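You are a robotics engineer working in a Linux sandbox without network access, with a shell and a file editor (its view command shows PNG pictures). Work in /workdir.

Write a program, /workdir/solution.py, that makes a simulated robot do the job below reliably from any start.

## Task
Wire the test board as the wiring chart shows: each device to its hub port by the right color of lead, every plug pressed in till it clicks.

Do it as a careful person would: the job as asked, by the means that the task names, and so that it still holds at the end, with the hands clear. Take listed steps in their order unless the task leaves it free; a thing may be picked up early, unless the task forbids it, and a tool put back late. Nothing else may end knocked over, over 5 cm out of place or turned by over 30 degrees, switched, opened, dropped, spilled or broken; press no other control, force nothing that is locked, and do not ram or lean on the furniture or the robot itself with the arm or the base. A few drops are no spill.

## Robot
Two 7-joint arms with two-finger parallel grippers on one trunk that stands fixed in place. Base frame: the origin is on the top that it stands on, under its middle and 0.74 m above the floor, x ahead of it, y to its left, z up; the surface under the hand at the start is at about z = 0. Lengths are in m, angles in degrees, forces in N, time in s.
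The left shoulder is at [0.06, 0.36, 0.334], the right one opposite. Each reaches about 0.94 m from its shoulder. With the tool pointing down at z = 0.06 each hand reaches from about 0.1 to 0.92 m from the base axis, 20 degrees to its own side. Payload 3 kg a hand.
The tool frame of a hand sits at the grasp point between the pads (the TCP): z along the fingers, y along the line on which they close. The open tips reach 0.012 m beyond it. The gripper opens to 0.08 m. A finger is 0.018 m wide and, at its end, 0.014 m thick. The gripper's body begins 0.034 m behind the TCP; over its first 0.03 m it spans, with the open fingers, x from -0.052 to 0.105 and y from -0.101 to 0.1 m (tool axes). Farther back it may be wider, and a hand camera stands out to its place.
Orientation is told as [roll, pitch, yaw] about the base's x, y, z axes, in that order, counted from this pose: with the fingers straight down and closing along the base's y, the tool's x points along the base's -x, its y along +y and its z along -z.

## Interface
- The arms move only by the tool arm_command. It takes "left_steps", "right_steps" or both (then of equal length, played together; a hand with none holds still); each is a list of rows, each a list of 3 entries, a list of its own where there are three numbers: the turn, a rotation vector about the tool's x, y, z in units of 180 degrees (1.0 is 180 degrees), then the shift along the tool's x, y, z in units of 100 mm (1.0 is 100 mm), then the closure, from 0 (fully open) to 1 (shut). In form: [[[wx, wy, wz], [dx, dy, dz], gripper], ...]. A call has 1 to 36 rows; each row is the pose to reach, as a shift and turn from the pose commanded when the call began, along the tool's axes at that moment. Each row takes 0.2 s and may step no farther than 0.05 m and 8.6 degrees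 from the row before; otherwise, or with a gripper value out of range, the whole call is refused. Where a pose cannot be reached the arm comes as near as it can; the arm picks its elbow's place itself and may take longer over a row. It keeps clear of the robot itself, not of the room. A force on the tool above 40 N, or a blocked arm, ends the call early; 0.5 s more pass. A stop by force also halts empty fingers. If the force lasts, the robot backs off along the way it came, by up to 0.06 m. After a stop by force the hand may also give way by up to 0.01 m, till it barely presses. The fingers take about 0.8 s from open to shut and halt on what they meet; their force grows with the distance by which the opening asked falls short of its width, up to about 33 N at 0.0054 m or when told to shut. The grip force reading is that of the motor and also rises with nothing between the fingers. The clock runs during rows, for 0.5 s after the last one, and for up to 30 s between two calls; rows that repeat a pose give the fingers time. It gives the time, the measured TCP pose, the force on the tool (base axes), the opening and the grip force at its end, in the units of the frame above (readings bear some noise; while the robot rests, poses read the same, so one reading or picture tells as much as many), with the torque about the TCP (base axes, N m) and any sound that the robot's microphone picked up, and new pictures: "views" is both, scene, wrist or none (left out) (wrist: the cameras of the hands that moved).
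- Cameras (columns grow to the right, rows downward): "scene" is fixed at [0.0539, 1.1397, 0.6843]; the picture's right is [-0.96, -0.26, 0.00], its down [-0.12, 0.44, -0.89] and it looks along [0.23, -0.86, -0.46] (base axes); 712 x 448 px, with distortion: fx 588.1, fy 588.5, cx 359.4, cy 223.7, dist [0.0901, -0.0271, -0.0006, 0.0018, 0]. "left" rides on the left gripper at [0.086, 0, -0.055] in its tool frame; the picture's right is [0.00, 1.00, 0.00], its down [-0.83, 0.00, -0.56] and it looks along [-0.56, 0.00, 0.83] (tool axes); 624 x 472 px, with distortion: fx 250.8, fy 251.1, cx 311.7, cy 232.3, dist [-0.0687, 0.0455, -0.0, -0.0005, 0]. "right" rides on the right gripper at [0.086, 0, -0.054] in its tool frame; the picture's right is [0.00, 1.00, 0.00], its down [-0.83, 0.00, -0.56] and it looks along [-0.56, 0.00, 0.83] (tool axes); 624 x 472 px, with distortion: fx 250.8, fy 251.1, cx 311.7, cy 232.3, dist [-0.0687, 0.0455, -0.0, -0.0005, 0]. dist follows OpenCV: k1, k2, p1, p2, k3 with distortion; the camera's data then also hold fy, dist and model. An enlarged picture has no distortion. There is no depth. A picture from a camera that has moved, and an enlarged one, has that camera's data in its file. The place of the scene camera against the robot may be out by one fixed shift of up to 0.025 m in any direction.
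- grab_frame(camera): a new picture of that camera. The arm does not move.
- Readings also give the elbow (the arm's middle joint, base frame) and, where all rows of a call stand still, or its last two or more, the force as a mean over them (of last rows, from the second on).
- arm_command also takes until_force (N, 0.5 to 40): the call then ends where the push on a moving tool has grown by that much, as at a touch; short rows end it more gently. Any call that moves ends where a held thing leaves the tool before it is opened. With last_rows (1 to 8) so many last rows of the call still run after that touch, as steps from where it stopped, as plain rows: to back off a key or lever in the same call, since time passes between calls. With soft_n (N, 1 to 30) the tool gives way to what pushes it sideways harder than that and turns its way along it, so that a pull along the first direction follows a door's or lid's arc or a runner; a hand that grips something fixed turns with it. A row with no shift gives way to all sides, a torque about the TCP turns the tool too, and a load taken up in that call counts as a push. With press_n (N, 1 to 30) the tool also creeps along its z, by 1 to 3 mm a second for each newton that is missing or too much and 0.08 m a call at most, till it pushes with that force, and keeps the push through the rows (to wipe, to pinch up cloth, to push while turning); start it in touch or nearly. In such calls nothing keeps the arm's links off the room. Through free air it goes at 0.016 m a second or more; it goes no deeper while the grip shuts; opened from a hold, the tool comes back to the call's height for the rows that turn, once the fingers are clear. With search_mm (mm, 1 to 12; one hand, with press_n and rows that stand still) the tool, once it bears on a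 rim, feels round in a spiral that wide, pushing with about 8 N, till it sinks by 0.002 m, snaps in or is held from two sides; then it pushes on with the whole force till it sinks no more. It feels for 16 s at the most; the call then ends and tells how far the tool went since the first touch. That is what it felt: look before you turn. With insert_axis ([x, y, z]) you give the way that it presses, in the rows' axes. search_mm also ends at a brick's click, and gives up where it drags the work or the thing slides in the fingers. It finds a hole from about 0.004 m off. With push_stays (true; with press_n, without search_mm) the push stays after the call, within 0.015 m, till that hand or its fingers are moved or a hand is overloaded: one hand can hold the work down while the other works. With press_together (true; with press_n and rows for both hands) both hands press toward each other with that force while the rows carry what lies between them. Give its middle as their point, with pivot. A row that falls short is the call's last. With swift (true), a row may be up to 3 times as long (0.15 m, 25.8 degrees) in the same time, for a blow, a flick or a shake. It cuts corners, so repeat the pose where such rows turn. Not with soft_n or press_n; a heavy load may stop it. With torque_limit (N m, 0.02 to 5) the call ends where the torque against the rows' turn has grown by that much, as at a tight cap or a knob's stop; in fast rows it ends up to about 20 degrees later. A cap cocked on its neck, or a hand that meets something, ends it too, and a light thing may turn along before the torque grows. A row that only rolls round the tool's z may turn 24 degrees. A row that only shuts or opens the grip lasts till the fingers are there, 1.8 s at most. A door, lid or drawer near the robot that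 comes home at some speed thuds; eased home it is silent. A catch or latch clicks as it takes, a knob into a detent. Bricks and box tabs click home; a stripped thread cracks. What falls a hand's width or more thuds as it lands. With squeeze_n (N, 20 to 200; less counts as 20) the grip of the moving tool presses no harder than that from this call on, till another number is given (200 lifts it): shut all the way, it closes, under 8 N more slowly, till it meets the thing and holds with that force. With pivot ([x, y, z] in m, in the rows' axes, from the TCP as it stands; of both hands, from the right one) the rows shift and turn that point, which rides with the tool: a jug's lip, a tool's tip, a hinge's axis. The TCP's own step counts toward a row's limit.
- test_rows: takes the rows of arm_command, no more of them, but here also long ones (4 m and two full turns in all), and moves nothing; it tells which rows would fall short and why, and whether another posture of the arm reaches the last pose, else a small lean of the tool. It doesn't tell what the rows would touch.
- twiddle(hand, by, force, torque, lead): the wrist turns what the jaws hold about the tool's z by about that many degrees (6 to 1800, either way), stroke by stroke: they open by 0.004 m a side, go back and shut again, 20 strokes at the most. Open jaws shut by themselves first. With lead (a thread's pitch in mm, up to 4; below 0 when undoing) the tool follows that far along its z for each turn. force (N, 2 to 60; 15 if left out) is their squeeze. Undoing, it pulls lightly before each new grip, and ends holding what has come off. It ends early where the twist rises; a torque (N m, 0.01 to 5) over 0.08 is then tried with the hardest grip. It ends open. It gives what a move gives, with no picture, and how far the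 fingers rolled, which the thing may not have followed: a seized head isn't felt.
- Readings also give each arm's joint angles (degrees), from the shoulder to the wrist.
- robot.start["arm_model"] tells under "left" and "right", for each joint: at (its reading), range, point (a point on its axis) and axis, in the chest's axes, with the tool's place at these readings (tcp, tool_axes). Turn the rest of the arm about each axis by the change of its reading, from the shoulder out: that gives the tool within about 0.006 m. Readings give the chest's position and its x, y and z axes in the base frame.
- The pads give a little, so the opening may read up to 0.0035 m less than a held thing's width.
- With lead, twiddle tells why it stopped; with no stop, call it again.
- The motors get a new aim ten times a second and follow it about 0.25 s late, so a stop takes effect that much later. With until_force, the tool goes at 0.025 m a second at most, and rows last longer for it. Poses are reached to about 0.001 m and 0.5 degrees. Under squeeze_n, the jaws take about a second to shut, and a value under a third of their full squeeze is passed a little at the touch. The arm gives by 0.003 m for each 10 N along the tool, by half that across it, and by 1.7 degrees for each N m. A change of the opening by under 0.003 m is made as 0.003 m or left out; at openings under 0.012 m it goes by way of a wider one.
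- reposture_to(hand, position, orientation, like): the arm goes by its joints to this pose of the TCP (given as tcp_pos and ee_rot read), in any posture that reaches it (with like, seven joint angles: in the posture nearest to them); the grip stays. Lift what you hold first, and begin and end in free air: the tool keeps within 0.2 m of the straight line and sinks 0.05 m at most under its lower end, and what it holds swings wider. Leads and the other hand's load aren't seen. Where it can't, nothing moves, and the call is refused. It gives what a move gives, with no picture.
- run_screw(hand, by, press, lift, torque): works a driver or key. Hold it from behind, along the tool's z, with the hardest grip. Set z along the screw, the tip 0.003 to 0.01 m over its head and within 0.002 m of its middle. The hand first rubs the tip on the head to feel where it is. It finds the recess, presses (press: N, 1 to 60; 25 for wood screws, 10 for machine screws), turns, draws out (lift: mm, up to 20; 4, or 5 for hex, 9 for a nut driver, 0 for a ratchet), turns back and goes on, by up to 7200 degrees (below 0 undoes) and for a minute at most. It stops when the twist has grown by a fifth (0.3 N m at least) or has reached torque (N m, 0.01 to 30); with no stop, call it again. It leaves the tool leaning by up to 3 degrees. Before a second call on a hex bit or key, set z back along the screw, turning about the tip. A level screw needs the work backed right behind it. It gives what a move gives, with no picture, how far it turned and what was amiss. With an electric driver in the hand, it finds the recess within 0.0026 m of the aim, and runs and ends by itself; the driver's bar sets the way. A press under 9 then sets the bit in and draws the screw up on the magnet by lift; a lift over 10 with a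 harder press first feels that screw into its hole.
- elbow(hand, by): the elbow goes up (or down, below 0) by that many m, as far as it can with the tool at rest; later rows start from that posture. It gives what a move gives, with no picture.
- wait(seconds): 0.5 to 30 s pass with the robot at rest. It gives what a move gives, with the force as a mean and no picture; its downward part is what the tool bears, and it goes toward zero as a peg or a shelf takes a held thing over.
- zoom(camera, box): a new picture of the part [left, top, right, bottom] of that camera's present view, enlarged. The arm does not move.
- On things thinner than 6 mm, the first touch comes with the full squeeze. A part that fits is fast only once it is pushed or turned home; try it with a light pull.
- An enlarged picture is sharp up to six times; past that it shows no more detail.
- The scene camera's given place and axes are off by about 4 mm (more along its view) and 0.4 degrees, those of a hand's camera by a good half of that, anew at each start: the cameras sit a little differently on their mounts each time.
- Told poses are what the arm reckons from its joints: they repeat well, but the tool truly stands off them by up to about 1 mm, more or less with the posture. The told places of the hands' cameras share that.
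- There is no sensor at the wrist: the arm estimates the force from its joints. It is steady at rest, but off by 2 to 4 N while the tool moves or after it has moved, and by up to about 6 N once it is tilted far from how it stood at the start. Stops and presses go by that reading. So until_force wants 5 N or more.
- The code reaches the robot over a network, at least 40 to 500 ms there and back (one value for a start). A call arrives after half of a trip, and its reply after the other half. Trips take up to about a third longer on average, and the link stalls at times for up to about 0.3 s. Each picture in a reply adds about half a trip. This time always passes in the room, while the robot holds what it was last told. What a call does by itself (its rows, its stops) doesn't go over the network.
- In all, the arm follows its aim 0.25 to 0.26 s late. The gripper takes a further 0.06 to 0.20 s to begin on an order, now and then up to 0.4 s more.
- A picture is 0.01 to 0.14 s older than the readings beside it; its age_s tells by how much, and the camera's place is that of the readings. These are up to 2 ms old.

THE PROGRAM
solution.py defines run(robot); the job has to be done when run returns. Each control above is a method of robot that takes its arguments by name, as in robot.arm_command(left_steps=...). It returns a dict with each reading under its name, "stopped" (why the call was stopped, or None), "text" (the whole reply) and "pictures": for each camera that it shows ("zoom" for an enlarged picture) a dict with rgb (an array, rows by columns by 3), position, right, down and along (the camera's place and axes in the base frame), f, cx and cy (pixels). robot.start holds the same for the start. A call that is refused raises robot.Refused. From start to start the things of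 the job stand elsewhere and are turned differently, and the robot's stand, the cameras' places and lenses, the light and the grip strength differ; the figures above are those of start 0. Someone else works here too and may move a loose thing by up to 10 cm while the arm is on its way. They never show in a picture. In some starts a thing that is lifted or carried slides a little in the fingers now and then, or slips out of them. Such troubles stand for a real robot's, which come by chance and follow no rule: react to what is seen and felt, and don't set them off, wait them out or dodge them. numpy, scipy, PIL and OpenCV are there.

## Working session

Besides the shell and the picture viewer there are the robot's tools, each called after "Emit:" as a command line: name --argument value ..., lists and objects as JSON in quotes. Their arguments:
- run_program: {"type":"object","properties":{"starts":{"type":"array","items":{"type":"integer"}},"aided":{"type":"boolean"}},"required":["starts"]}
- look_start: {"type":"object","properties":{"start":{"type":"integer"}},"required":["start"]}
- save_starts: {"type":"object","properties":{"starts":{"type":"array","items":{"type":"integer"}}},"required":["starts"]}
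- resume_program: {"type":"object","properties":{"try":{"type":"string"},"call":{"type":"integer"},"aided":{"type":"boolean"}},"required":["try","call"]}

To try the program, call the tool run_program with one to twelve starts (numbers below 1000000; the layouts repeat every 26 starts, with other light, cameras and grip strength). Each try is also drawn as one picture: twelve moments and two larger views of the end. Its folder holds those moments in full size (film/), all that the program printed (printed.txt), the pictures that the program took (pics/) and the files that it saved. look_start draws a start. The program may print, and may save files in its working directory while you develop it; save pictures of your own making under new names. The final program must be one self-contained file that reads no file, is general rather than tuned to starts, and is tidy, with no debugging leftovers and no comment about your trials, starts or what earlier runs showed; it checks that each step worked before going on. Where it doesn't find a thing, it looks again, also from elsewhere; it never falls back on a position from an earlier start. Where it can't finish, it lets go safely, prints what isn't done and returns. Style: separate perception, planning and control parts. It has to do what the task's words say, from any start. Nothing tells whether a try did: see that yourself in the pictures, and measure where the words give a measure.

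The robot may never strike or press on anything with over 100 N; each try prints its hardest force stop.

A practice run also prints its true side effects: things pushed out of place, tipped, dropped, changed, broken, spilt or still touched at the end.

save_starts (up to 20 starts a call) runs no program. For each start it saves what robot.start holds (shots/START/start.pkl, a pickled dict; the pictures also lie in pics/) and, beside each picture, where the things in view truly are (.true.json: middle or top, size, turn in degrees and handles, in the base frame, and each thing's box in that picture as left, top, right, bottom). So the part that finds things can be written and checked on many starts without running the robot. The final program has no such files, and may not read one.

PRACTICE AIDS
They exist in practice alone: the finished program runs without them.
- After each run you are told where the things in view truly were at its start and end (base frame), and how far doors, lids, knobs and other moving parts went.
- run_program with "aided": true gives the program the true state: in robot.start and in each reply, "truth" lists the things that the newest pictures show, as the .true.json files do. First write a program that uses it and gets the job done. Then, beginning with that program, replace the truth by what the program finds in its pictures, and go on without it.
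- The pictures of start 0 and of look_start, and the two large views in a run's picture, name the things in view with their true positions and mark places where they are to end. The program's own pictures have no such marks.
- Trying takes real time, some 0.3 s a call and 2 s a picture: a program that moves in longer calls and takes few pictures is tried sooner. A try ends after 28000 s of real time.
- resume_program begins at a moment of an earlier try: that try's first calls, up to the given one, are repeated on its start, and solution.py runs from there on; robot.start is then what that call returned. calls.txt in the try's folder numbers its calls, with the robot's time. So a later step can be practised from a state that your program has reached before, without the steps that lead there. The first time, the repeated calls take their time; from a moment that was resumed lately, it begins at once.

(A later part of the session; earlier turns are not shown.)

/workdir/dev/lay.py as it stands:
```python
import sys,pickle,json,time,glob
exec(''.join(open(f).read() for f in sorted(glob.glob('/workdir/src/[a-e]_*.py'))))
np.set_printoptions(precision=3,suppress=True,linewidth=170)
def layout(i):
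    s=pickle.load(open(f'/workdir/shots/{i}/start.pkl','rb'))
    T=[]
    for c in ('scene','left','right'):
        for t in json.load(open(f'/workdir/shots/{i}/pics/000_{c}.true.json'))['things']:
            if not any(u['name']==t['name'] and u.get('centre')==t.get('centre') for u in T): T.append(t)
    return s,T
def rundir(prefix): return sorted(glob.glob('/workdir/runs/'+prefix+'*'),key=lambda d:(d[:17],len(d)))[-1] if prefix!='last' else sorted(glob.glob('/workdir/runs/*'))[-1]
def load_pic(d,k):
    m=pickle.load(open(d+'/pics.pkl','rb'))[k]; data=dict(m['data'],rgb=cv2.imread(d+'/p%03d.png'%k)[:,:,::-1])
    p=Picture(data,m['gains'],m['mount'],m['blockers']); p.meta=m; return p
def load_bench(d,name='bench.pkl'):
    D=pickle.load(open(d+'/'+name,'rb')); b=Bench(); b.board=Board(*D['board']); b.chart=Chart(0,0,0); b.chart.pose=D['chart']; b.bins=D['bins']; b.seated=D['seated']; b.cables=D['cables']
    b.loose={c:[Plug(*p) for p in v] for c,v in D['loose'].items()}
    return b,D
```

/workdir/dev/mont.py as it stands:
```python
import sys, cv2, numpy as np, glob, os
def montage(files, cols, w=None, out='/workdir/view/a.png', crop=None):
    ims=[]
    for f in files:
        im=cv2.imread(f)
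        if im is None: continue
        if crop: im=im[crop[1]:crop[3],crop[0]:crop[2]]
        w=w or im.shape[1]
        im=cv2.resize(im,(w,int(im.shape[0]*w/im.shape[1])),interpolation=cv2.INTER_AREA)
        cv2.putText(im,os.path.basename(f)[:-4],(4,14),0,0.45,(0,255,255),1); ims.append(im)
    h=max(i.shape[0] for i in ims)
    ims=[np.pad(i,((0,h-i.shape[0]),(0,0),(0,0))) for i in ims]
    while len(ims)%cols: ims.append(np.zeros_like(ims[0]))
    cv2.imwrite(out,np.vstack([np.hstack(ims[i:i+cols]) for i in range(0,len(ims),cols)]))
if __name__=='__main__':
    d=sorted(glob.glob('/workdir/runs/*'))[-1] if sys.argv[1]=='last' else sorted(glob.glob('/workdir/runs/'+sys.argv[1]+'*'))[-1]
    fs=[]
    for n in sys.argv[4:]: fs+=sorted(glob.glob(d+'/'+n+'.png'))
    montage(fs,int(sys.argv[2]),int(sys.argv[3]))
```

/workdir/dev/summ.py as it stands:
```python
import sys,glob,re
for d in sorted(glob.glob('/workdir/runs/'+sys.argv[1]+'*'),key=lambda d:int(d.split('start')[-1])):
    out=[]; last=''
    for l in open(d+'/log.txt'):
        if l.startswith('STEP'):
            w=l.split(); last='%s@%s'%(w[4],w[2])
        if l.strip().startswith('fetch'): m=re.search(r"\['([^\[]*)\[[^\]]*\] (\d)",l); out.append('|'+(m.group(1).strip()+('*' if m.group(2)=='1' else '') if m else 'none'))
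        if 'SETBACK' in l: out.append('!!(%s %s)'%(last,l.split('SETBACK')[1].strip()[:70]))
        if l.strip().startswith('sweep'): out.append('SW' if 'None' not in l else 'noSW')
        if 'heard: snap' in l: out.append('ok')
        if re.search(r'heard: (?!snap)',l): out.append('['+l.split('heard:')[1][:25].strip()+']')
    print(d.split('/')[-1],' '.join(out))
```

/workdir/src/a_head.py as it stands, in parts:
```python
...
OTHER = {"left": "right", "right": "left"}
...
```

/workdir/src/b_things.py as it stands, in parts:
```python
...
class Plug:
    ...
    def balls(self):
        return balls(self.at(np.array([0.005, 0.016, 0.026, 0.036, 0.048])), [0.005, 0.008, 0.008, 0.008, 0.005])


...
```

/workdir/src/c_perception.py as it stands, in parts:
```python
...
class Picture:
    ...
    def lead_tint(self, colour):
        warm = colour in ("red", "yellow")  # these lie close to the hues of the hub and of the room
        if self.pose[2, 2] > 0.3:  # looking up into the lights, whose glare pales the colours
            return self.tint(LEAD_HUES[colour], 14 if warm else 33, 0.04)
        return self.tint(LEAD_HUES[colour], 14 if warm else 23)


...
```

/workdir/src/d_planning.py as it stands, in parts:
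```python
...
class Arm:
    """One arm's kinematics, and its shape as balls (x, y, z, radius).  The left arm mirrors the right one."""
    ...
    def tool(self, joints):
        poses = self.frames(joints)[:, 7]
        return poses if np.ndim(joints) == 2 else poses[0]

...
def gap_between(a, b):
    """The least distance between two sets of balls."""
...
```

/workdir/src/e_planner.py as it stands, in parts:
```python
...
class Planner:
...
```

```bash
cd /workdir; python3 dev/summ.py 028
```

```text
028_start0 |0.9 green right !!(None@42 the right hand fell short of its aim: None) |0.9 green right ok ok |1.2 purple right ok ok |2.6 blue left ok ok |5.2 yellow left ok !!(yellow@437 the yellow plug has slid in the left hand) |5.3 red left SW SW ok ok |none !!(red@593 no plug can be picked up) |none !!(red@594 no plug can be picked up) |none !!(red@595 no plug can be picked up) |none !!(red@595 no plug can be picked up) |none !!(red@595 no plug can be picked up) |none !!(red@595 no plug can be picked up) |none !!(red@595 no plug can be picked up)
028_start1 |2.0 green right !!(None@42 the right hand fell short of its aim: None) |2.6 blue left ok ok |3.0 purple right ok ok |4.9 yellow left ok ok |6.2 green right !!(yellow@375 the right hand fell short of its aim: None) |7.5 red left ok ok |10.1 green right !!(red@500 the right hand fell short of its aim: None) |14.1 green right !!(green@508 the right hand fell short of its aim: None) |18.2 green right !!(green@526 the right hand fell short of its aim: None) |22.0 green right* !!(green@544 the right hand fell short of its aim: None) |22.2 green right !!(green@563 the right hand fell short of its aim: None) |25.6 green right* !!(green@582 the right hand fell short of its aim: None) |26.2 green right !!(green@601 the right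 hand fell short of its aim: None)
028_start2 |1.4 green right !!(None@42 the right hand fell short of its aim: None) |2.6 blue left ok ok |3.6 purple right ok ok |3.9 green right !!(purple@284 the right hand fell short of its aim: None) |4.9 yellow left ok SW ok |4.7 red left ok ok |28.6 green right* !!(red@526 the right hand missed the green plug) |26.9 green right* !!(green@550 the right hand fell short of its aim: stopped in row 6 (right hand): t) |29.7 green right* !!(green@596 the green lead cannot be passed on) !!(green@598 the green lead cannot be passed on) !!(green@599 the green lead cannot be passed on) |5.7 green right ok ok
028_start3 |4.2 purple right ok ok |4.6 green right ok ok |5.8 blue right ok ok |7.2 red right ok ok |11.1 yellow left !!(red@477 the left hand fell short of its aim: None) |15.2 yellow left !!(yellow@486 the left hand fell short of its aim: None) |19.4 yellow left !!(yellow@504 the left arm did not get through: None) |23.4 yellow left !!(yellow@518 the left arm did not get through: None) |27.3 yellow left !!(yellow@532 the left arm did not get through: None) |31.1 yellow left !!(yellow@546 the left hand fell short of its aim: None) |33.9 yellow right* !!(yellow@564 the yellow plug is not where the right hand can pick it up)
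028_start4 |2.7 blue left ok ok |3.3 green right !!(blue@143 the right hand fell short of its aim: None) |3.5 yellow left ok ok |4.9 purple right ok ok |6.9 green right !!(purple@380 the right hand fell short of its aim: None) |8.8 red right ok ok |11.0 green right !!(red@525 the right hand fell short of its aim: None) |15.3 green right !!(green@535 the right hand fell short of its aim: None) |19.3 green right !!(green@554 the right hand fell short of its aim: None) |23.3 green right !!(green@573 the right hand fell short of its aim: None) |27.3 green right !!(green@592 the right hand fell short of its aim: None) |31.3 green right !!(green@611 the right hand fell short of its aim: None) |35.2 green right !!(green@630 the right hand fell short of its aim: None)
028_start5 |1.6 green right !!(None@42 the right hand fell short of its aim: None) |2.6 blue left ok ok |4.9 yellow left ok SW !!(yellow@247 the yellow plug does not click in) !!(yellow@300 the yellow plug does not click in) |-12.5 yellow right !!(yellow@341 the yellow plug is not where the right hand can pick it up) |-8.6 yellow right !!(yellow@356 the yellow plug is not where the right hand can pick it up) |-3.7 yellow right !!(yellow@370 the yellow plug is not where the right hand can pick it up) |0.2 yellow right !!(yellow@387 the yellow plug is not where the right hand can pick it up) |5.6 green right !!(yellow@403 the right hand fell short of its aim: None) |3.6 yellow right !!(green@421 the yellow plug is not where the right hand can pick it up) |5.2 yellow left* !!(yellow@436 the yellow plug is not where the left hand can pick it up)
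028_start6 |0.6 green right ok ok |1.2 purple right ok ok |2.6 blue left ok ok |5.4 yellow left ok SW ok |8.2 red left ok ok
028_start7 |1.0 green right !!(None@42 the right hand fell short of its aim: None) |1.0 green right ok ok |2.6 blue left ok ok |2.9 purple right ok ok |5.0 yellow left !!(yellow@397 the left hand cannot catch the hanging yellow plug) !!(yellow@440 the left hand cannot catch the hanging yellow plug) ok !!(yellow@578 the yellow plug has slid in the left hand) |-2.7 yellow left* !!(yellow@597 the yellow plug could not be made out well enough) |-1.7 yellow right* |-14.6 yellow right ok |6.9 red left ok ok
028_start8 |0.6 green right ok ok |2.6 blue left ok ok |3.6 purple right ok ok |4.8 yellow left ok SW ok |8.1 red left ok ok
028_start9 |2.2 green right !!(None@42 the right hand fell short of its aim: None) |2.6 blue left ok ok |3.1 purple right ok ok |5.2 yellow left !!(purple@264 the left hand fell short of its aim: None) |5.9 green right !!(yellow@273 the right hand fell short of its aim: None) |6.2 green right !!(green@292 the right hand fell short of its aim: None) |9.2 yellow left !!(green@312 the left hand fell short of its aim: None) |10.0 red left ok ok |10.0 green right !!(red@435 the right hand fell short of its aim: None) |10.4 green right !!(green@444 the right hand fell short of its aim: None) |11.3 yellow left !!(green@463 the left hand fell short of its aim: None) |14.0 green right !!(yellow@481 the right hand fell short of its aim: None) |14.4 green right !!(green@501 the right hand fell short of its aim: None) |15.3 yellow left !!(green@521 the left hand fell short of its aim: None) |17.9 yellow left* !!(yellow@539 the left hand fell short of its aim: None)
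028_start10 |1.4 green right !!(None@42 the right hand fell short of its aim: None) |3.0 blue left ok ok |3.0 purple right ok ok |5.2 yellow left ok ok |5.3 green right !!(yellow@355 the right hand fell short of its aim: None) |5.5 green right !!(green@364 the right hand fell short of its aim: None) |8.8 red right* !!(red@419 the red lead cannot be passed on) !!(red@421 the red lead cannot be passed on) !!(red@422 the red lead cannot be passed on) |8.8 red right* !!(red@455 the red lead cannot be passed on) !!(red@456 the red lead cannot be passed on) !!(red@456 the red lead cannot be passed on) |9.5 green right !!(red@463 the right hand fell short of its aim: None) |9.7 green right !!(green@482 the right hand fell short of its aim: None) !!(green@501 the right arm did not get through: None) |12.2 red right* ok ok |13.7 green right !!(red@644 the right hand fell short of its aim: None) |13.6 green right !!(green@653 the right hand fell short of its aim: None) |17.3 green right !!(green@672 the right hand fell short of its aim: None) |17.6 green right !!(green@692 the right hand fell short of its aim: None) |21.5 green right !!(green@711 the right hand fell short of its aim: None) |21.4 green right !!(green@729 the right hand fell short of its aim: None) |25.5 green right !!(green@748 the right hand fell short of its aim: None)
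028_start11 |1.8 green right ok ok |1.3 purple right ok ok |5.8 red right ok ok |6.7 blue left ok ok |10.3 yellow left !!(yellow@464 the hanging yellow plug is not to be seen) !!(yellow@494 the hanging yellow plug is not to be seen) !!(yellow@521 the hanging yellow plug is not to be seen) !!(yellow@548 the left hand fell short of its aim: stopped in row 9 (left hand): the) |2.6 yellow right ok ok
```

```bash
cd /workdir
for s in 0 1 2 4 5 7 9 10 3; do echo "== $s"; grep -B3 "SETBACK.*fell short of its aim: None" runs/028_start$s/log.txt | grep -v "^--\|SETBACK\|pic \|near" | awk 'NR<=4' | cut -c1-260; done
```

```text
== 0
49 t88 arm r [0.2299, 0.269, 0.1145] [74, 31, 1, 113, 0, 25, -4] F [0.9, -0.4, -1.4] gap 0.0357   right hand out of reach, approached as far as the arm can: row 2 (row 2: the arm would meet the robot's body; short by 0
50 t89 arm r [0.2298, 0.2689, 0.1144] [74, 31, 1, 113, 0, 25, -4] F [1.1, -0.4, -1.4] gap 0.0357   right hand out of reach, approached as far as the arm can: row 1 (row 1: the arm would meet the robot's body; short by 0
== 1
50 t88 arm r [0.2145, 0.2338, 0.1131] [73, 29, 2, 114, -2, 38, 25] F [-0.2, -0.6, 0.1] gap 0.0235   right hand out of reach, approached as far as the arm can: row 1 (row 1: the arm would meet the robot's body; short by 0
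51 t89 arm r [0.2144, 0.2334, 0.113] [73, 29, 2, 114, -2, 38, 25] F [0.0, -0.2, -0.1] gap 0.0235   right hand out of reach, approached as far as the arm can: row 1 (row 1: the arm would meet the robot's body; short by 0
380 t733 arm r [0.2141, 0.2344, 0.115] [72, 29, 4, 113, -3, 39, 25] F [0.2, 1.4, -0.8] gap 0.024   right hand out of reach, approached as far as the arm can: row 1 (row 1: the arm would meet the robot's body; short by 0
381 t734 arm r [0.214, 0.2343, 0.1151] [72, 29, 4, 113, -3, 39, 25] F [0.2, 1.4, -1.0] gap 0.024   right hand out of reach, approached as far as the arm can: row 1 (row 1: the arm would meet the robot's body; short by 0
== 2
53 t99 arm r [0.2337, 0.2582, 0.0535] [73, 37, 1, 113, -2, 18, 2] F [-0.1, -1.4, 1.1] gap 0.0238   right hand out of reach, approached as far as the arm can: row 1 (row 1: the arm would meet the robot's body; short by 0
54 t100 arm r [0.2337, 0.2582, 0.0537] [73, 37, 1, 113, -2, 18, 2] F [0.0, -1.4, 1.0] gap 0.0238   right hand out of reach, approached as far as the arm can: row 1 (row 1: the arm would meet the robot's body; short by 0
294 t562 arm r [0.1971, 0.2596, 0.1159] [78, 29, 0, 117, 5, 24, -15] F [0.4, -2.2, 0.8] gap 0.0238   right hand out of reach, approached as far as the arm can: row 2 (row 2: the arm would meet the robot's body; short by 0
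295 t563 arm r [0.1972, 0.2596, 0.1161] [78, 28, 0, 117, 5, 24, -15] F [0.4, -2.3, 0.7] gap 0.0238   right hand out of reach, approached as far as the arm can: row 1 (row 1: the arm would meet the robot's body; short by 0
== 4
149 t318 arm r [0.2328, 0.3042, 0.1199] [70, 34, 6, 112, 7, 13, -20] F [0.9, 0.1, -1.0] gap 0.036   right hand out of reach, approached as far as the arm can: row 1 (row 1: the arm would meet the robot's body; short by 0
150 t319 arm r [0.2328, 0.3042, 0.1199] [70, 34, 6, 112, 7, 13, -20] F [0.9, 0.1, -1.1] gap 0.036   right hand out of reach, approached as far as the arm can: row 1 (row 1: the arm would meet the robot's body; short by 0
389 t824 arm r [0.2355, 0.3046, 0.1181] [69, 34, 7, 112, 8, 13, -22] F [0.2, 1.3, -0.3] gap 0.0357   right hand out of reach, approached as far as the arm can: row 1 (row 1: the arm would meet the robot's body; short by 0
390 t825 arm r [0.2356, 0.3045, 0.1182] [69, 34, 7, 112, 8, 13, -22] F [0.1, 1.3, -0.2] gap 0.0357   right hand out of reach, approached as far as the arm can: row 1 (row 1: the arm would meet the robot's body; short by 0
== 5
49 t97 arm r [0.2076, 0.2605, 0.1179] [74, 29, 2, 116, -1, 24, -2] F [0.4, -0.5, 1.1] gap 0.0355   right hand out of reach, approached as far as the arm can: row 1 (row 1: the arm would meet the robot's body; short by 0
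50 t98 arm r [0.2075, 0.2604, 0.118] [74, 29, 2, 116, -1, 24, -2] F [0.3, -0.4, 1.0] gap 0.0355   right hand out of reach, approached as far as the arm can: row 1 (row 1: the arm would meet the robot's body; short by 0
418 t891 arm r [0.207, 0.2598, 0.1174] [75, 29, 2, 116, -1, 24, -1] F [-0.1, 0.0, 0.7] gap 0.0361   right hand out of reach, approached as far as the arm can: row 1 (row 1: the arm would meet the robot's body; short by 0
419 t892 arm r [0.207, 0.2599, 0.1178] [75, 29, 2, 116, -1, 24, -1] F [0.0, 0.1, 0.8] gap 0.0361   right hand out of reach, approached as far as the arm can: row 1 (row 1: the arm would meet the robot's body; short by 0
== 7
49 t96 arm r [0.2261, 0.281, 0.1171] [66, 32, 9, 110, -6, 27, -7] F [-1.9, -1.7, -1.2] gap 0.0363   right hand out of reach, approached as far as the arm can: row 2 (row 2: the arm would meet the robot's body; short by 0
50 t97 arm r [0.2261, 0.281, 0.1173] [66, 32, 9, 110, -6, 27, -7] F [-2.0, -1.7, -1.2] gap 0.0363   right hand out of reach, approached as far as the arm can: row 1 (row 1: the arm would meet the robot's body; short by 0
== 9
50 t100 arm r [0.195, 0.2162, 0.127] [75, 24, 2, 118, -1, 38, 25] F [-1.0, -0.2, 0.1] gap 0.0236   right hand out of reach, approached as far as the arm can: row 1 (row 1: the arm would meet the other arm; short by 0.01
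51 t101 arm r [0.195, 0.2161, 0.127] [75, 24, 2, 118, -1, 38, 25] F [-1.2, 0.0, 0.4] gap 0.0236   right hand out of reach, approached as far as the arm can: row 1 (row 1: the arm would meet the other arm; short by 0.02
270 t547 arm l [0.227, -0.2515, 0.1121] [74, 29, 0, 117, -5, 23, 15] F [-0.5, 1.5, 0.5] gap 0.0357   left hand out of reach, approached as far as the arm can: row 2 (row 2: the arm would meet the robot's body; short by 0.
271 t548 arm l [0.227, -0.2515, 0.1123] [74, 29, 0, 117, -5, 23, 15] F [-0.5, 1.6, 0.5] gap 0.0357   left hand out of reach, approached as far as the arm can: row 1 (row 1: the arm would meet the robot's body; short by 0.
== 10
49 t91 arm r [0.1904, 0.2378, 0.1166] [77, 26, 1, 122, -4, 22, 10] F [-0.5, 0.9, 0.7] gap 0.0363   right hand out of reach, approached as far as the arm can: row 2 (row 2: the arm would meet the robot's body; short by 0
50 t92 arm r [0.1904, 0.2378, 0.1166] [77, 26, 1, 122, -4, 22, 10] F [-0.5, 0.8, 0.8] gap 0.0363   right hand out of reach, approached as far as the arm can: row 1 (row 1: the arm would meet the robot's body; short by 0
361 t723 arm r [0.1487, 0.2475, 0.0728] [56, 35, 20, 121, -57, 7, 40] F [0.7, -0.6, 1.1] gap 0.0356   right hand out of reach, approached as far as the arm can: row 4 (row 4: the arm would meet the robot's body; short by 0
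362 t724 arm r [0.1488, 0.2474, 0.073] [56, 35, 20, 121, -57, 7, 40] F [0.6, -0.5, 1.1] gap 0.0356   right hand out of reach, approached as far as the arm can: row 1 (row 1: the arm would meet the robot's body; short by 0
== 3
483 t890 arm l [0.2409, -0.3164, 0.1276] [76, 35, -1, 109, -8, 16, 13] F [-1.1, 1.3, 1.0] gap 0.0359   left hand out of reach, approached as far as the arm can: row 1 (row 1: the arm would meet the robot's body; short by 0.
484 t891 arm l [0.2409, -0.3164, 0.1277] [76, 35, -1, 109, -8, 16, 13] F [-1.1, 1.5, 1.0] gap 0.0359   left hand out of reach, approached as far as the arm can: row 1 (row 1: the arm would meet the robot's body; short by 0.
501 t916 arm l [0.2432, -0.318, 0.1264] [70, 35, 4, 108, -16, 16, 21] F [-0.8, 1.0, 2.2] gap 0.0359   left hand out of reach, approached as far as the arm can: row 1 (row 1: the arm would meet the robot's body; short by 0.
502 t917 arm l [0.2433, -0.3179, 0.1265] [70, 35, 4, 108, -16, 16, 21] F [-0.9, 1.2, 2.4] gap 0.0359   left hand out of reach, approached as far as the arm can: row 1 (row 1: the arm would meet the robot's body; short by 0.
```

```bash
cd /workdir; cat > /tmp/ko.py <<'E'
exec(open('/workdir/dev/lay.py').read())
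import re
b,D=load_bench('runs/028_start0'); P=Planner(D['start'],b)
stops=[];oks=[]
for d in glob.glob('runs/028_*'):
    for l in open(d+'/log.txt'):
        m=re.match(r'\d+ t\d+ (arm|rep) ([lr]) (\[[^\]]*\]) (\[[^\]]*\]).*gap ([\d.]+)',l)
        if not m: continue
        h='left' if m[2]=='l' else 'right'; q=np.array(eval(m[4]),float)
        if 'would meet' in l:
            if 'row 1 (row 1' in l: stops.append((h,q,np.array(eval(m[3])),float(m[5]),'body' if 'body' in l else 'arm',d[-7:]))
        else: oks.append((h,q,np.array(eval(m[3])),float(m[5]),m[1]))
def feat(h,q,p):
    a=P.arms[h]; o=P.arms[OTHER[h]]; B=a.balls(q)[0]; T=a.tool(q); B[:,:3]+=p-T[:3,3]
    rel=B[:,:3]-o.base; 
    r=np.linalg.norm(rel[:,:2],axis=1)-B[:,3]; k=np.argmin(r)
    return r[k],k,rel[k]*[1,1 if h=='right' else -1,1],gap_between(B[None],o.foot)[0]
print(P.arms['left'].base)
seen=set()
for h,q,p,g,w,d in stops:
    key=tuple((p*100).round())
    if key in seen: continue
    seen.add(key); r,k,rel,gp=feat(h,q,p); print(d,h[0],w,p.round(3),'r %.3f'%r,'ball',k,rel,'gap %.3f'%gp)
print('ok')
F=sorted([(feat(h,q,p),h,p,t) for h,q,p,g,t in oks],key=lambda x:x[0][3])
seen=set()
for (r,k,rel,gp),h,p,t in F[:80]:
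    key=tuple((p*40).round())
    if key in seen: continue
    seen.add(key); print(t,h[0],p.round(3),'r %.3f'%r,'ball',k,rel,'gap %.3f'%gp)
print(Arm.FROM_WRIST,len(Arm.SHAPE)-len(Arm.HAND))
E
python3 /tmp/ko.py
```

```text
[0.06  0.36  0.001]
_start7 r body [0.226 0.281 0.117] r 0.094 ball 28 [ 0.089 -0.085  0.175] gap 0.033
_start1 r body [0.214 0.234 0.113] r 0.094 ball 29 [ 0.095 -0.077  0.191] gap 0.032
_start1 r body [0.214 0.234 0.115] r 0.093 ball 29 [ 0.094 -0.079  0.193] gap 0.032
_start1 r body [0.182 0.246 0.097] r 0.104 ball 28 [ 0.043 -0.126  0.152] gap 0.042
_start1 r body [0.182 0.247 0.092] r 0.104 ball 28 [ 0.044 -0.125  0.148] gap 0.042
_start5 r body [0.208 0.26  0.118] r 0.090 ball 28 [ 0.071 -0.096  0.177] gap 0.029
_start3 l body [ 0.241 -0.316  0.128] r 0.079 ball 29 [ 0.099 -0.043  0.2  ] gap 0.019
_start9 r arm [0.195 0.215 0.137] r 0.096 ball 28 [ 0.074 -0.1    0.197] gap 0.034
_start9 r arm [0.195 0.216 0.127] r 0.094 ball 28 [ 0.075 -0.098  0.187] gap 0.034
_start9 l body [ 0.227 -0.252  0.112] r 0.098 ball 28 [ 0.094 -0.085  0.171] gap 0.036
_start9 r body [0.137 0.221 0.091] r 0.102 ball 28 [-0.002 -0.131  0.147] gap 0.041
_start9 r arm [0.194 0.216 0.138] r 0.093 ball 29 [ 0.074 -0.097  0.216] gap 0.032
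_start9 r body [0.194 0.217 0.118] r 0.091 ball 29 [ 0.074 -0.095  0.196] gap 0.031
_start9 r arm [0.195 0.216 0.137] r 0.094 ball 28 [ 0.075 -0.098  0.197] gap 0.033
_start9 l body [ 0.224 -0.253  0.115] r 0.093 ball 28 [ 0.091 -0.081  0.174] gap 0.032
_start9 r arm [0.194 0.216 0.126] r 0.094 ball 28 [ 0.074 -0.099  0.187] gap 0.035
_start9 l body [ 0.201 -0.272  0.109] r 0.104 ball 28 [ 0.066 -0.115  0.164] gap 0.042
_start0 r body [0.23  0.269 0.114] r 0.099 ball 28 [ 0.093 -0.088  0.173] gap 0.037
start10 r body [0.19  0.238 0.117] r 0.092 ball 28 [ 0.055 -0.108  0.176] gap 0.031
start10 r body [0.149 0.247 0.073] r 0.102 ball 28 [ 0.011 -0.13   0.128] gap 0.037
start10 r arm [0.185 0.225 0.186] r 0.100 ball 28 [ 0.05  -0.119  0.246] gap 0.039
start10 r body [0.149 0.247 0.077] r 0.099 ball 28 [ 0.011 -0.127  0.133] gap 0.036
_start2 r body [0.234 0.258 0.054] r 0.105 ball 28 [ 0.097 -0.092  0.112] gap 0.037
_start2 r body [0.197 0.26  0.116] r 0.097 ball 28 [ 0.061 -0.11   0.175] gap 0.036
_start4 r body [0.233 0.304 0.12 ] r 0.093 ball 28 [ 0.096 -0.076  0.175] gap 0.032
_start4 r body [0.236 0.305 0.118] r 0.096 ball 28 [ 0.099 -0.077  0.174] gap 0.035
ok
arm l [ 0.236 -0.303  0.165] r 0.080 ball 28 [ 0.096 -0.052  0.22 ] gap 0.019
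arm l [ 0.238 -0.305  0.163] r 0.080 ball 28 [ 0.098 -0.047  0.218] gap 0.019
arm r [0.213 0.234 0.155] r 0.093 ball 29 [ 0.093 -0.08   0.234] gap 0.031
arm l [ 0.16  -0.2    0.018] r 0.101 ball 33 [ 0.099 -0.068  0.084] gap 0.032
arm r [0.214 0.234 0.134] r 0.093 ball 29 [ 0.094 -0.079  0.212] gap 0.032
rep r [0.206 0.257 0.133] r 0.091 ball 28 [ 0.07  -0.098  0.192] gap 0.033
rep r [0.19  0.235 0.133] r 0.092 ball 28 [ 0.054 -0.108  0.192] gap 0.034
arm r [0.107 0.159 0.015] r 0.104 ball 28 [ 0.047 -0.124  0.074] gap 0.034
arm r [0.206 0.253 0.158] r 0.095 ball 28 [ 0.069 -0.104  0.216] gap 0.034
rep l [ 0.222 -0.251  0.133] r 0.094 ball 28 [ 0.089 -0.084  0.192] gap 0.034
arm r [0.232 0.301 0.127] r 0.094 ball 28 [ 0.096 -0.078  0.183] gap 0.035
arm l [ 0.221 -0.246  0.155] r 0.096 ball 28 [ 0.089 -0.088  0.213] gap 0.035
arm r [0.187 0.23  0.157] r 0.096 ball 28 [ 0.052 -0.114  0.217] gap 0.035
arm l [ 0.254 -0.277  0.015] r 0.105 ball 29 [ 0.12  -0.061  0.092] gap 0.035
arm l [ 0.218 -0.251  0.014] r 0.106 ball 28 [ 0.082 -0.108  0.073] gap 0.036
arm r [0.111 0.159 0.059] r 0.105 ball 28 [ 0.051 -0.124  0.119] gap 0.038
arm l [ 0.218 -0.25   0.059] r 0.105 ball 29 [ 0.082 -0.106  0.138] gap 0.038
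arm r [0.226 0.277 0.133] r 0.097 ball 28 [ 0.089 -0.088  0.193] gap 0.039
arm r [0.234 0.257 0.059] r 0.106 ball 28 [ 0.098 -0.093  0.118] gap 0.039
arm l [ 0.251 -0.27   0.059] r 0.106 ball 28 [ 0.119 -0.064  0.118] gap 0.039
arm r [0.225 0.273 0.156] r 0.101 ball 28 [ 0.088 -0.095  0.214] gap 0.040
arm r [0.187 0.226 0.184] r 0.101 ball 28 [ 0.051 -0.12   0.243] gap 0.040
rep r [0.114 0.161 0.134] r 0.102 ball 28 [ 0.04  -0.124  0.194] gap 0.041
rep r [0.203 0.207 0.142] r 0.104 ball 29 [ 0.086 -0.102  0.22 ] gap 0.043
rep l [ 0.242 -0.259  0.133] r 0.104 ball 28 [ 0.111 -0.072  0.191] gap 0.043
rep l [ 0.16  -0.197  0.098] r 0.105 ball 33 [ 0.101 -0.072  0.165] gap 0.044
arm r [0.113 0.159 0.084] r 0.106 ball 28 [ 0.053 -0.124  0.143] gap 0.044
arm l [ 0.27  -0.334  0.034] r 0.115 ball 28 [ 0.136 -0.047  0.093] gap 0.045
arm l [ 0.249 -0.265  0.084] r 0.106 ball 28 [ 0.117 -0.068  0.143] gap 0.045
arm l [ 0.219 -0.25   0.084] r 0.107 ball 28 [ 0.084 -0.107  0.144] gap 0.045
12 18
```

```bash
cd /workdir; awk '/STEP call 397/,/STEP call 440/' runs/028_start7/log.txt | cut -c1-150 | grep -v "pic " | head -40; awk '/STEP call 464/,/STEP call 494/' runs/028_start11/log.txt | grep "pic " | head -2;  awk '/STEP call 397/,/STEP call 440/' runs/028_start7/log.txt | grep "pic " | head -2
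```

```text
STEP call 397 t803 yellow {'right': (array([-0.2,  0.6, 35.4]), array([-0.06, -0.  ,  1.  ]))} {5: 'green', 9: 'green', 0: 'blue', 8: 'blue', 4: 'purp
398 t807 arm l [0.2975, -0.0124, 0.5403] [56, -42, 0, 142, 10, 40, -14] F [0.9, 0.6, 0.5] gap 0.0738   
399 t810 rep l [0.3416, 0.4198, 0.5619] [-14, -53, 0, 132, 2, 90, -32] F [0.6, -1.0, 2.4] gap 0.0738   
400 t812 rep l [0.272, 0.5884, 0.57] [-45, -40, -2, 120, -1, 100, -44] F [0.8, -2.1, 1.4] gap 0.0738   
401 t814 rep r [0.3048, 0.0077, 0.5319] [42, -19, 3, 111, 23, 92, 31] F [-1.7, -1.2, -1.4] gap 0.0141   
402 t816 rep r [0.2859, 0.0746, 0.4602] [60, -10, 3, 111, 0, 84, -12] F [-2.6, -1.8, -1.1] gap 0.0141   
403 t819 rep l [0.3158, 0.3308, 0.3315] [-18, -22, -3, 148, 32, 106, -118] F [3.0, -0.5, 3.4] gap 0.0738   
404 t821 rep l [0.3417, 0.1766, 0.189] [-2, 18, 2, 143, 56, 100, -164] F [0.7, 0.7, 4.2] gap 0.0738   
405 t822 arm l [0.321, 0.1489, 0.1888] [0, 16, 4, 146, 60, 98, -164] F [2.1, 1.9, 4.0] gap 0.0738   
    hanging yellow m0.81 tip [19.6 11.  -6.5] axis [0.997 0.055 0.055] err [ 4.9  7.5 -8.3] tilt 3/4.4
    hanging yellow m0.79 tip [21.2  8.9 -7.2] axis [0.998 0.045 0.05 ] err [ 5.7  9.1 -9.9] tilt 3/3.8
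    hanging yellow m0.79 tip [21.  9. -7.] axis [0.998 0.046 0.05 ] err [ 4.6  8.9 -9.7] tilt 3/3.9
413 t847 arm l [0.3081, 0.1142, 0.1792] [3, 17, 7, 148, 65, 95, -165] F [3.5, 1.9, 3.9] gap 0.0738   
414 t849 arm l [0.3081, 0.1143, 0.1792] [3, 17, 7, 148, 65, 95, -165] F [3.5, 1.9, 3.8] gap 0.0076   
415 t851 arm l [0.3081, 0.1143, 0.1792] [3, 17, 7, 148, 65, 95, -165] F [3.4, 1.9, 3.9] gap 0.0736   
416 t852 arm l [0.3339, 0.1507, 0.1792] [0, 19, 4, 144, 60, 98, -164] F [1.6, 1.3, 3.2] gap 0.0736   
    hanging yellow m0.76 tip [16.4  0.8 -2.5] axis [0.997 0.041 0.063] err [  8.5  11.7 -14.7] tilt 3/4.3
    hanging yellow m0.79 tip [11.2  0.5  2.1] axis [0.994 0.037 0.102] err [ 6.3  8.9 -9.6] tilt 3/6.2
    hanging yellow m0.76 tip [16.6  1.2 -2.9] axis [0.998 0.043 0.055] err [  8.9  12.6 -14.9] tilt 3/4.0
424 t871 arm l [0.3114, 0.1172, 0.176] [3, 18, 7, 147, 65, 95, -165] F [1.6, 2.4, 2.7] gap 0.0736   
425 t873 arm l [0.3115, 0.1173, 0.176] [3, 18, 7, 147, 65, 95, -165] F [1.6, 2.3, 2.8] gap 0.0   
426 t876 arm l [0.3115, 0.1173, 0.1759] [3, 18, 7, 147, 65, 95, -165] F [1.6, 2.4, 2.8] gap 0.0736   
427 t877 arm l [0.3365, 0.1544, 0.1755] [-1, 20, 4, 143, 59, 98, -165] F [0.7, -0.2, 3.6] gap 0.0736   
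    hanging yellow m0.55 tip [-8.6  0.1 23.1] axis [0.974 0.07  0.215] err [-1.5 -2.2  5.9] tilt 3/13.1
    hanging yellow m0.79 tip [9.9 0.1 4. ] axis [0.996 0.045 0.081] err [  8.   10.2 -12. ] tilt 3/5.3
    hanging yellow m0.79 tip [10.1  0.1  3.9] axis [0.995 0.04  0.087] err [  8.2  11.3 -12.2] tilt 3/5.5
    hanging yellow m0.75 tip [13.5  0.5 -0.1] axis [0.997 0.042 0.064] err [  9.4  12.9 -15.6] tilt 3/4.4
437 t905 arm l [0.311, 0.1167, 0.1751] [2, 18, 7, 147, 64, 94, -165] F [2.5, 2.6, 3.2] gap 0.0736   
438 t907 arm l [0.311, 0.1168, 0.1751] [2, 18, 7, 147, 64, 94, -165] F [2.5, 2.6, 3.2] gap 0.0   
439 t909 arm l [0.311, 0.1168, 0.175] [2, 18, 7, 147, 64, 94, -165] F [2.6, 2.7, 3.2] gap 0.0743   
    SETBACK the left hand cannot catch the hanging yellow plug
440 t911 arm l [0.3518, 0.1749, 0.1751] [-3, 21, 3, 140, 56, 99, -164] F [2.7, 0.9, 3.7] gap 0.0743   
STEP call 440 t911 yellow {'right': (array([-0.2,  0.6, 35.4]), array([-0.06, -0.  ,  1.  ]))} {5: 'green', 9: 'green', 0: 'blue', 8: 'blue', 4: 'purp
    pic 99 right call 476
    pic 100 left call 476
    pic 95 right call 408
    pic 96 left call 408
```

```bash
cd /workdir; cat > /tmp/a.py <<'E'
exec(open('/workdir/dev/lay.py').read())
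ims=[]
for d,k,c in (('runs/028_start7',96,'yellow'),('runs/028_start11',100,'yellow'),('runs/028_start11',102,'yellow')):
    p=load_pic(d,k); t=p.lead_tint(c); h=cv2.cvtColor(p.rgb, cv2.COLOR_RGB2HSV)
    box=(slice(190,400),slice(215,425))
    a=cv2.resize(np.clip(p.rgb[box][:,:,::-1],0,255).astype(np.uint8),None,fx=2,fy=2)
    b=cv2.resize(cv2.cvtColor(np.clip(t[box]*2.5,0,255).astype(np.uint8),cv2.COLOR_GRAY2BGR),None,fx=2,fy=2)
    ims.append(np.vstack([a,b])); print(p.meta['gains'],'ceil',np.median(h[240:260,380:400].reshape(-1,3),0), 'plug',np.median(h[box][t[box]>0.7*t[box].max()],0), t[box].max())
cv2.imwrite('view/a.png',np.hstack(ims))
E
python3 /tmp/a.py
```

```text
[1.045 1.052 1.014] ceil [ 38.845   0.2   111.827] plug [ 45.009   0.54  142.135] 88.559845
[0.808 0.871 0.954] ceil [210.11    0.285  85.881] plug [ 49.218   0.771 176.082] 159.78835
[0.808 0.871 0.954] ceil [210.714   0.286  83.018] plug [ 48.293   0.646 162.351] 133.64845
```

View /workdir/view/a.png

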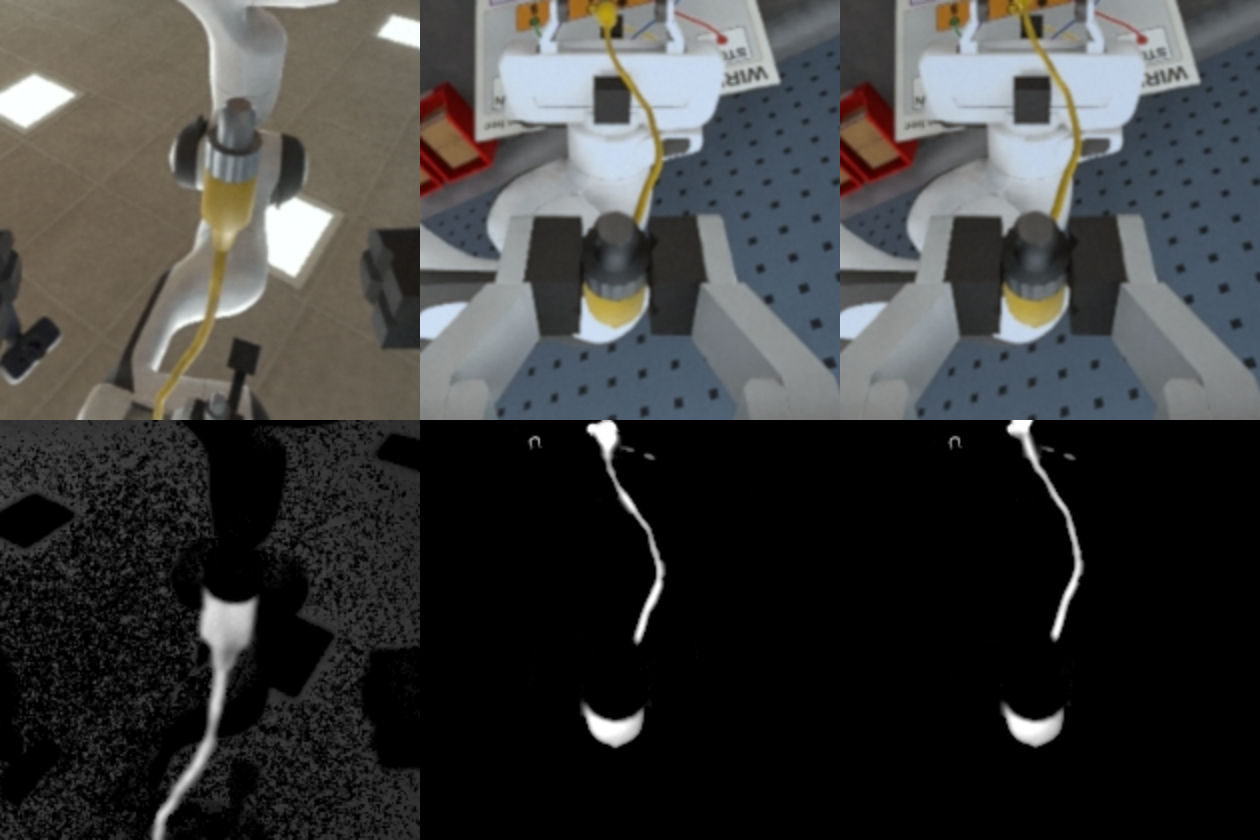

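```bash
cd /workdir; awk '/STEP call 464/,/STEP call 494/' runs/028_start11/log.txt | cut -c1-150 | grep -v "pic " | head -14; awk '/STEP call 548/,/SETBACK/' runs/028_start11/log.txt | cut -c1-170 | tail -8;  python3 dev/mont.py 028_start11 3 500 p099 p101 p103
```

```text
STEP call 464 t894 yellow {'left': (array([11.6, -0.2,  5.6]), array([ 0.99, -0.  , -0.15]))} {5: 'green', 9: 'green', 4: 'purple', 10: 'purple', 1: '
465 t900 arm r [0.2731, -0.5885, 0.5702] [-45, -40, -2, 120, -1, 100, -44] F [0.2, 1.5, -0.5] gap 0.0738   
466 t901 rep l [0.3488, -0.3229, 0.2773] [45, 35, 27, 83, -14, 56, -22] F [1.9, 0.8, -0.6] gap 0.0137   
467 t902 rep l [0.2713, -0.3225, 0.41] [51, 25, 27, 78, -8, 69, -20] F [0.7, 0.4, -1.8] gap 0.0137   
468 t904 rep l [0.3108, -0.1706, 0.6145] [50, 10, 17, 65, -3, 100, -1] F [1.9, -0.2, -0.2] gap 0.0137   
469 t906 rep l [0.3562, 0.0025, 0.7328] [43, 8, 10, 44, -2, 128, 17] F [0.7, -0.7, -0.6] gap 0.0137   
470 t907 rep l [0.3619, 0.0251, 0.7421] [41, 8, 9, 40, -2, 131, 19] F [1.4, 0.3, -1.8] gap 0.0137   
471 t910 rep r [0.3969, -0.2656, 0.4752] [-8, -18, 0, 123, 38, 115, -93] F [0.4, 2.1, 0.2] gap 0.0738   
472 t912 rep r [0.4818, -0.0452, 0.4095] [15, 26, 0, 94, 64, 128, -129] F [-1.0, -1.3, -2.3] gap 0.0738   
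473 t913 arm r [0.4519, -0.0273, 0.4102] [16, 22, 1, 100, 64, 125, -130] F [0.9, 0.2, -2.3] gap 0.0738   
    SETBACK the hanging yellow plug is not to be seen
STEP call 494 t955 yellow {'left': (array([11.6, -0.2,  5.6]), array([ 0.99, -0.  , -0.15]))} {5: 'green', 9: 'green', 4: 'purple', 10: 'purple', 1: '
549 t1068 rep r [0.3393, -0.3782, 0.5101] [-26, -36, 2, 126, 25, 114, -76] F [-0.7, 1.1, -1.3] gap 0.0738   
550 t1070 rep r [0.2719, -0.5885, 0.5701] [-46, -40, -1, 120, 0, 100, -44] F [0.9, 0.2, -0.7] gap 0.0738   
551 t1074 rep l [0.3941, 0.1064, 0.5797] [31, -19, 4, 102, 4, 101, -68] F [2.6, -1.0, 0.0] gap 0.0137   
552 t1076 rep l [0.414, 0.1562, 0.3584] [26, -22, 2, 137, 5, 71, -118] F [1.0, 0.5, -0.6] gap 0.0137   
553 t1077 rep l [0.4277, 0.1891, 0.1662] [28, -4, -4, 150, 5, 41, -151] F [0.5, -1.3, -1.2] gap 0.0137   
554 t1079 rep l [0.4322, 0.2004, 0.0987] [27, 7, -4, 150, 7, 31, -164] F [0.3, -0.4, -0.2] gap 0.0137   
555 t1083 arm l [0.421, 0.2003, 0.0272] [21, 19, 2, 150, 8, 19, -164] F [0.9, 0.0, 1.8] gap 0.0137 {'until_force': 9} stopped in row 9 (left hand): the force on the tool 
    SETBACK the left hand fell short of its aim: stopped in row 9 (left hand): the force on the tool changed by as much as was asked; the commanded pose now lies on the r
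```

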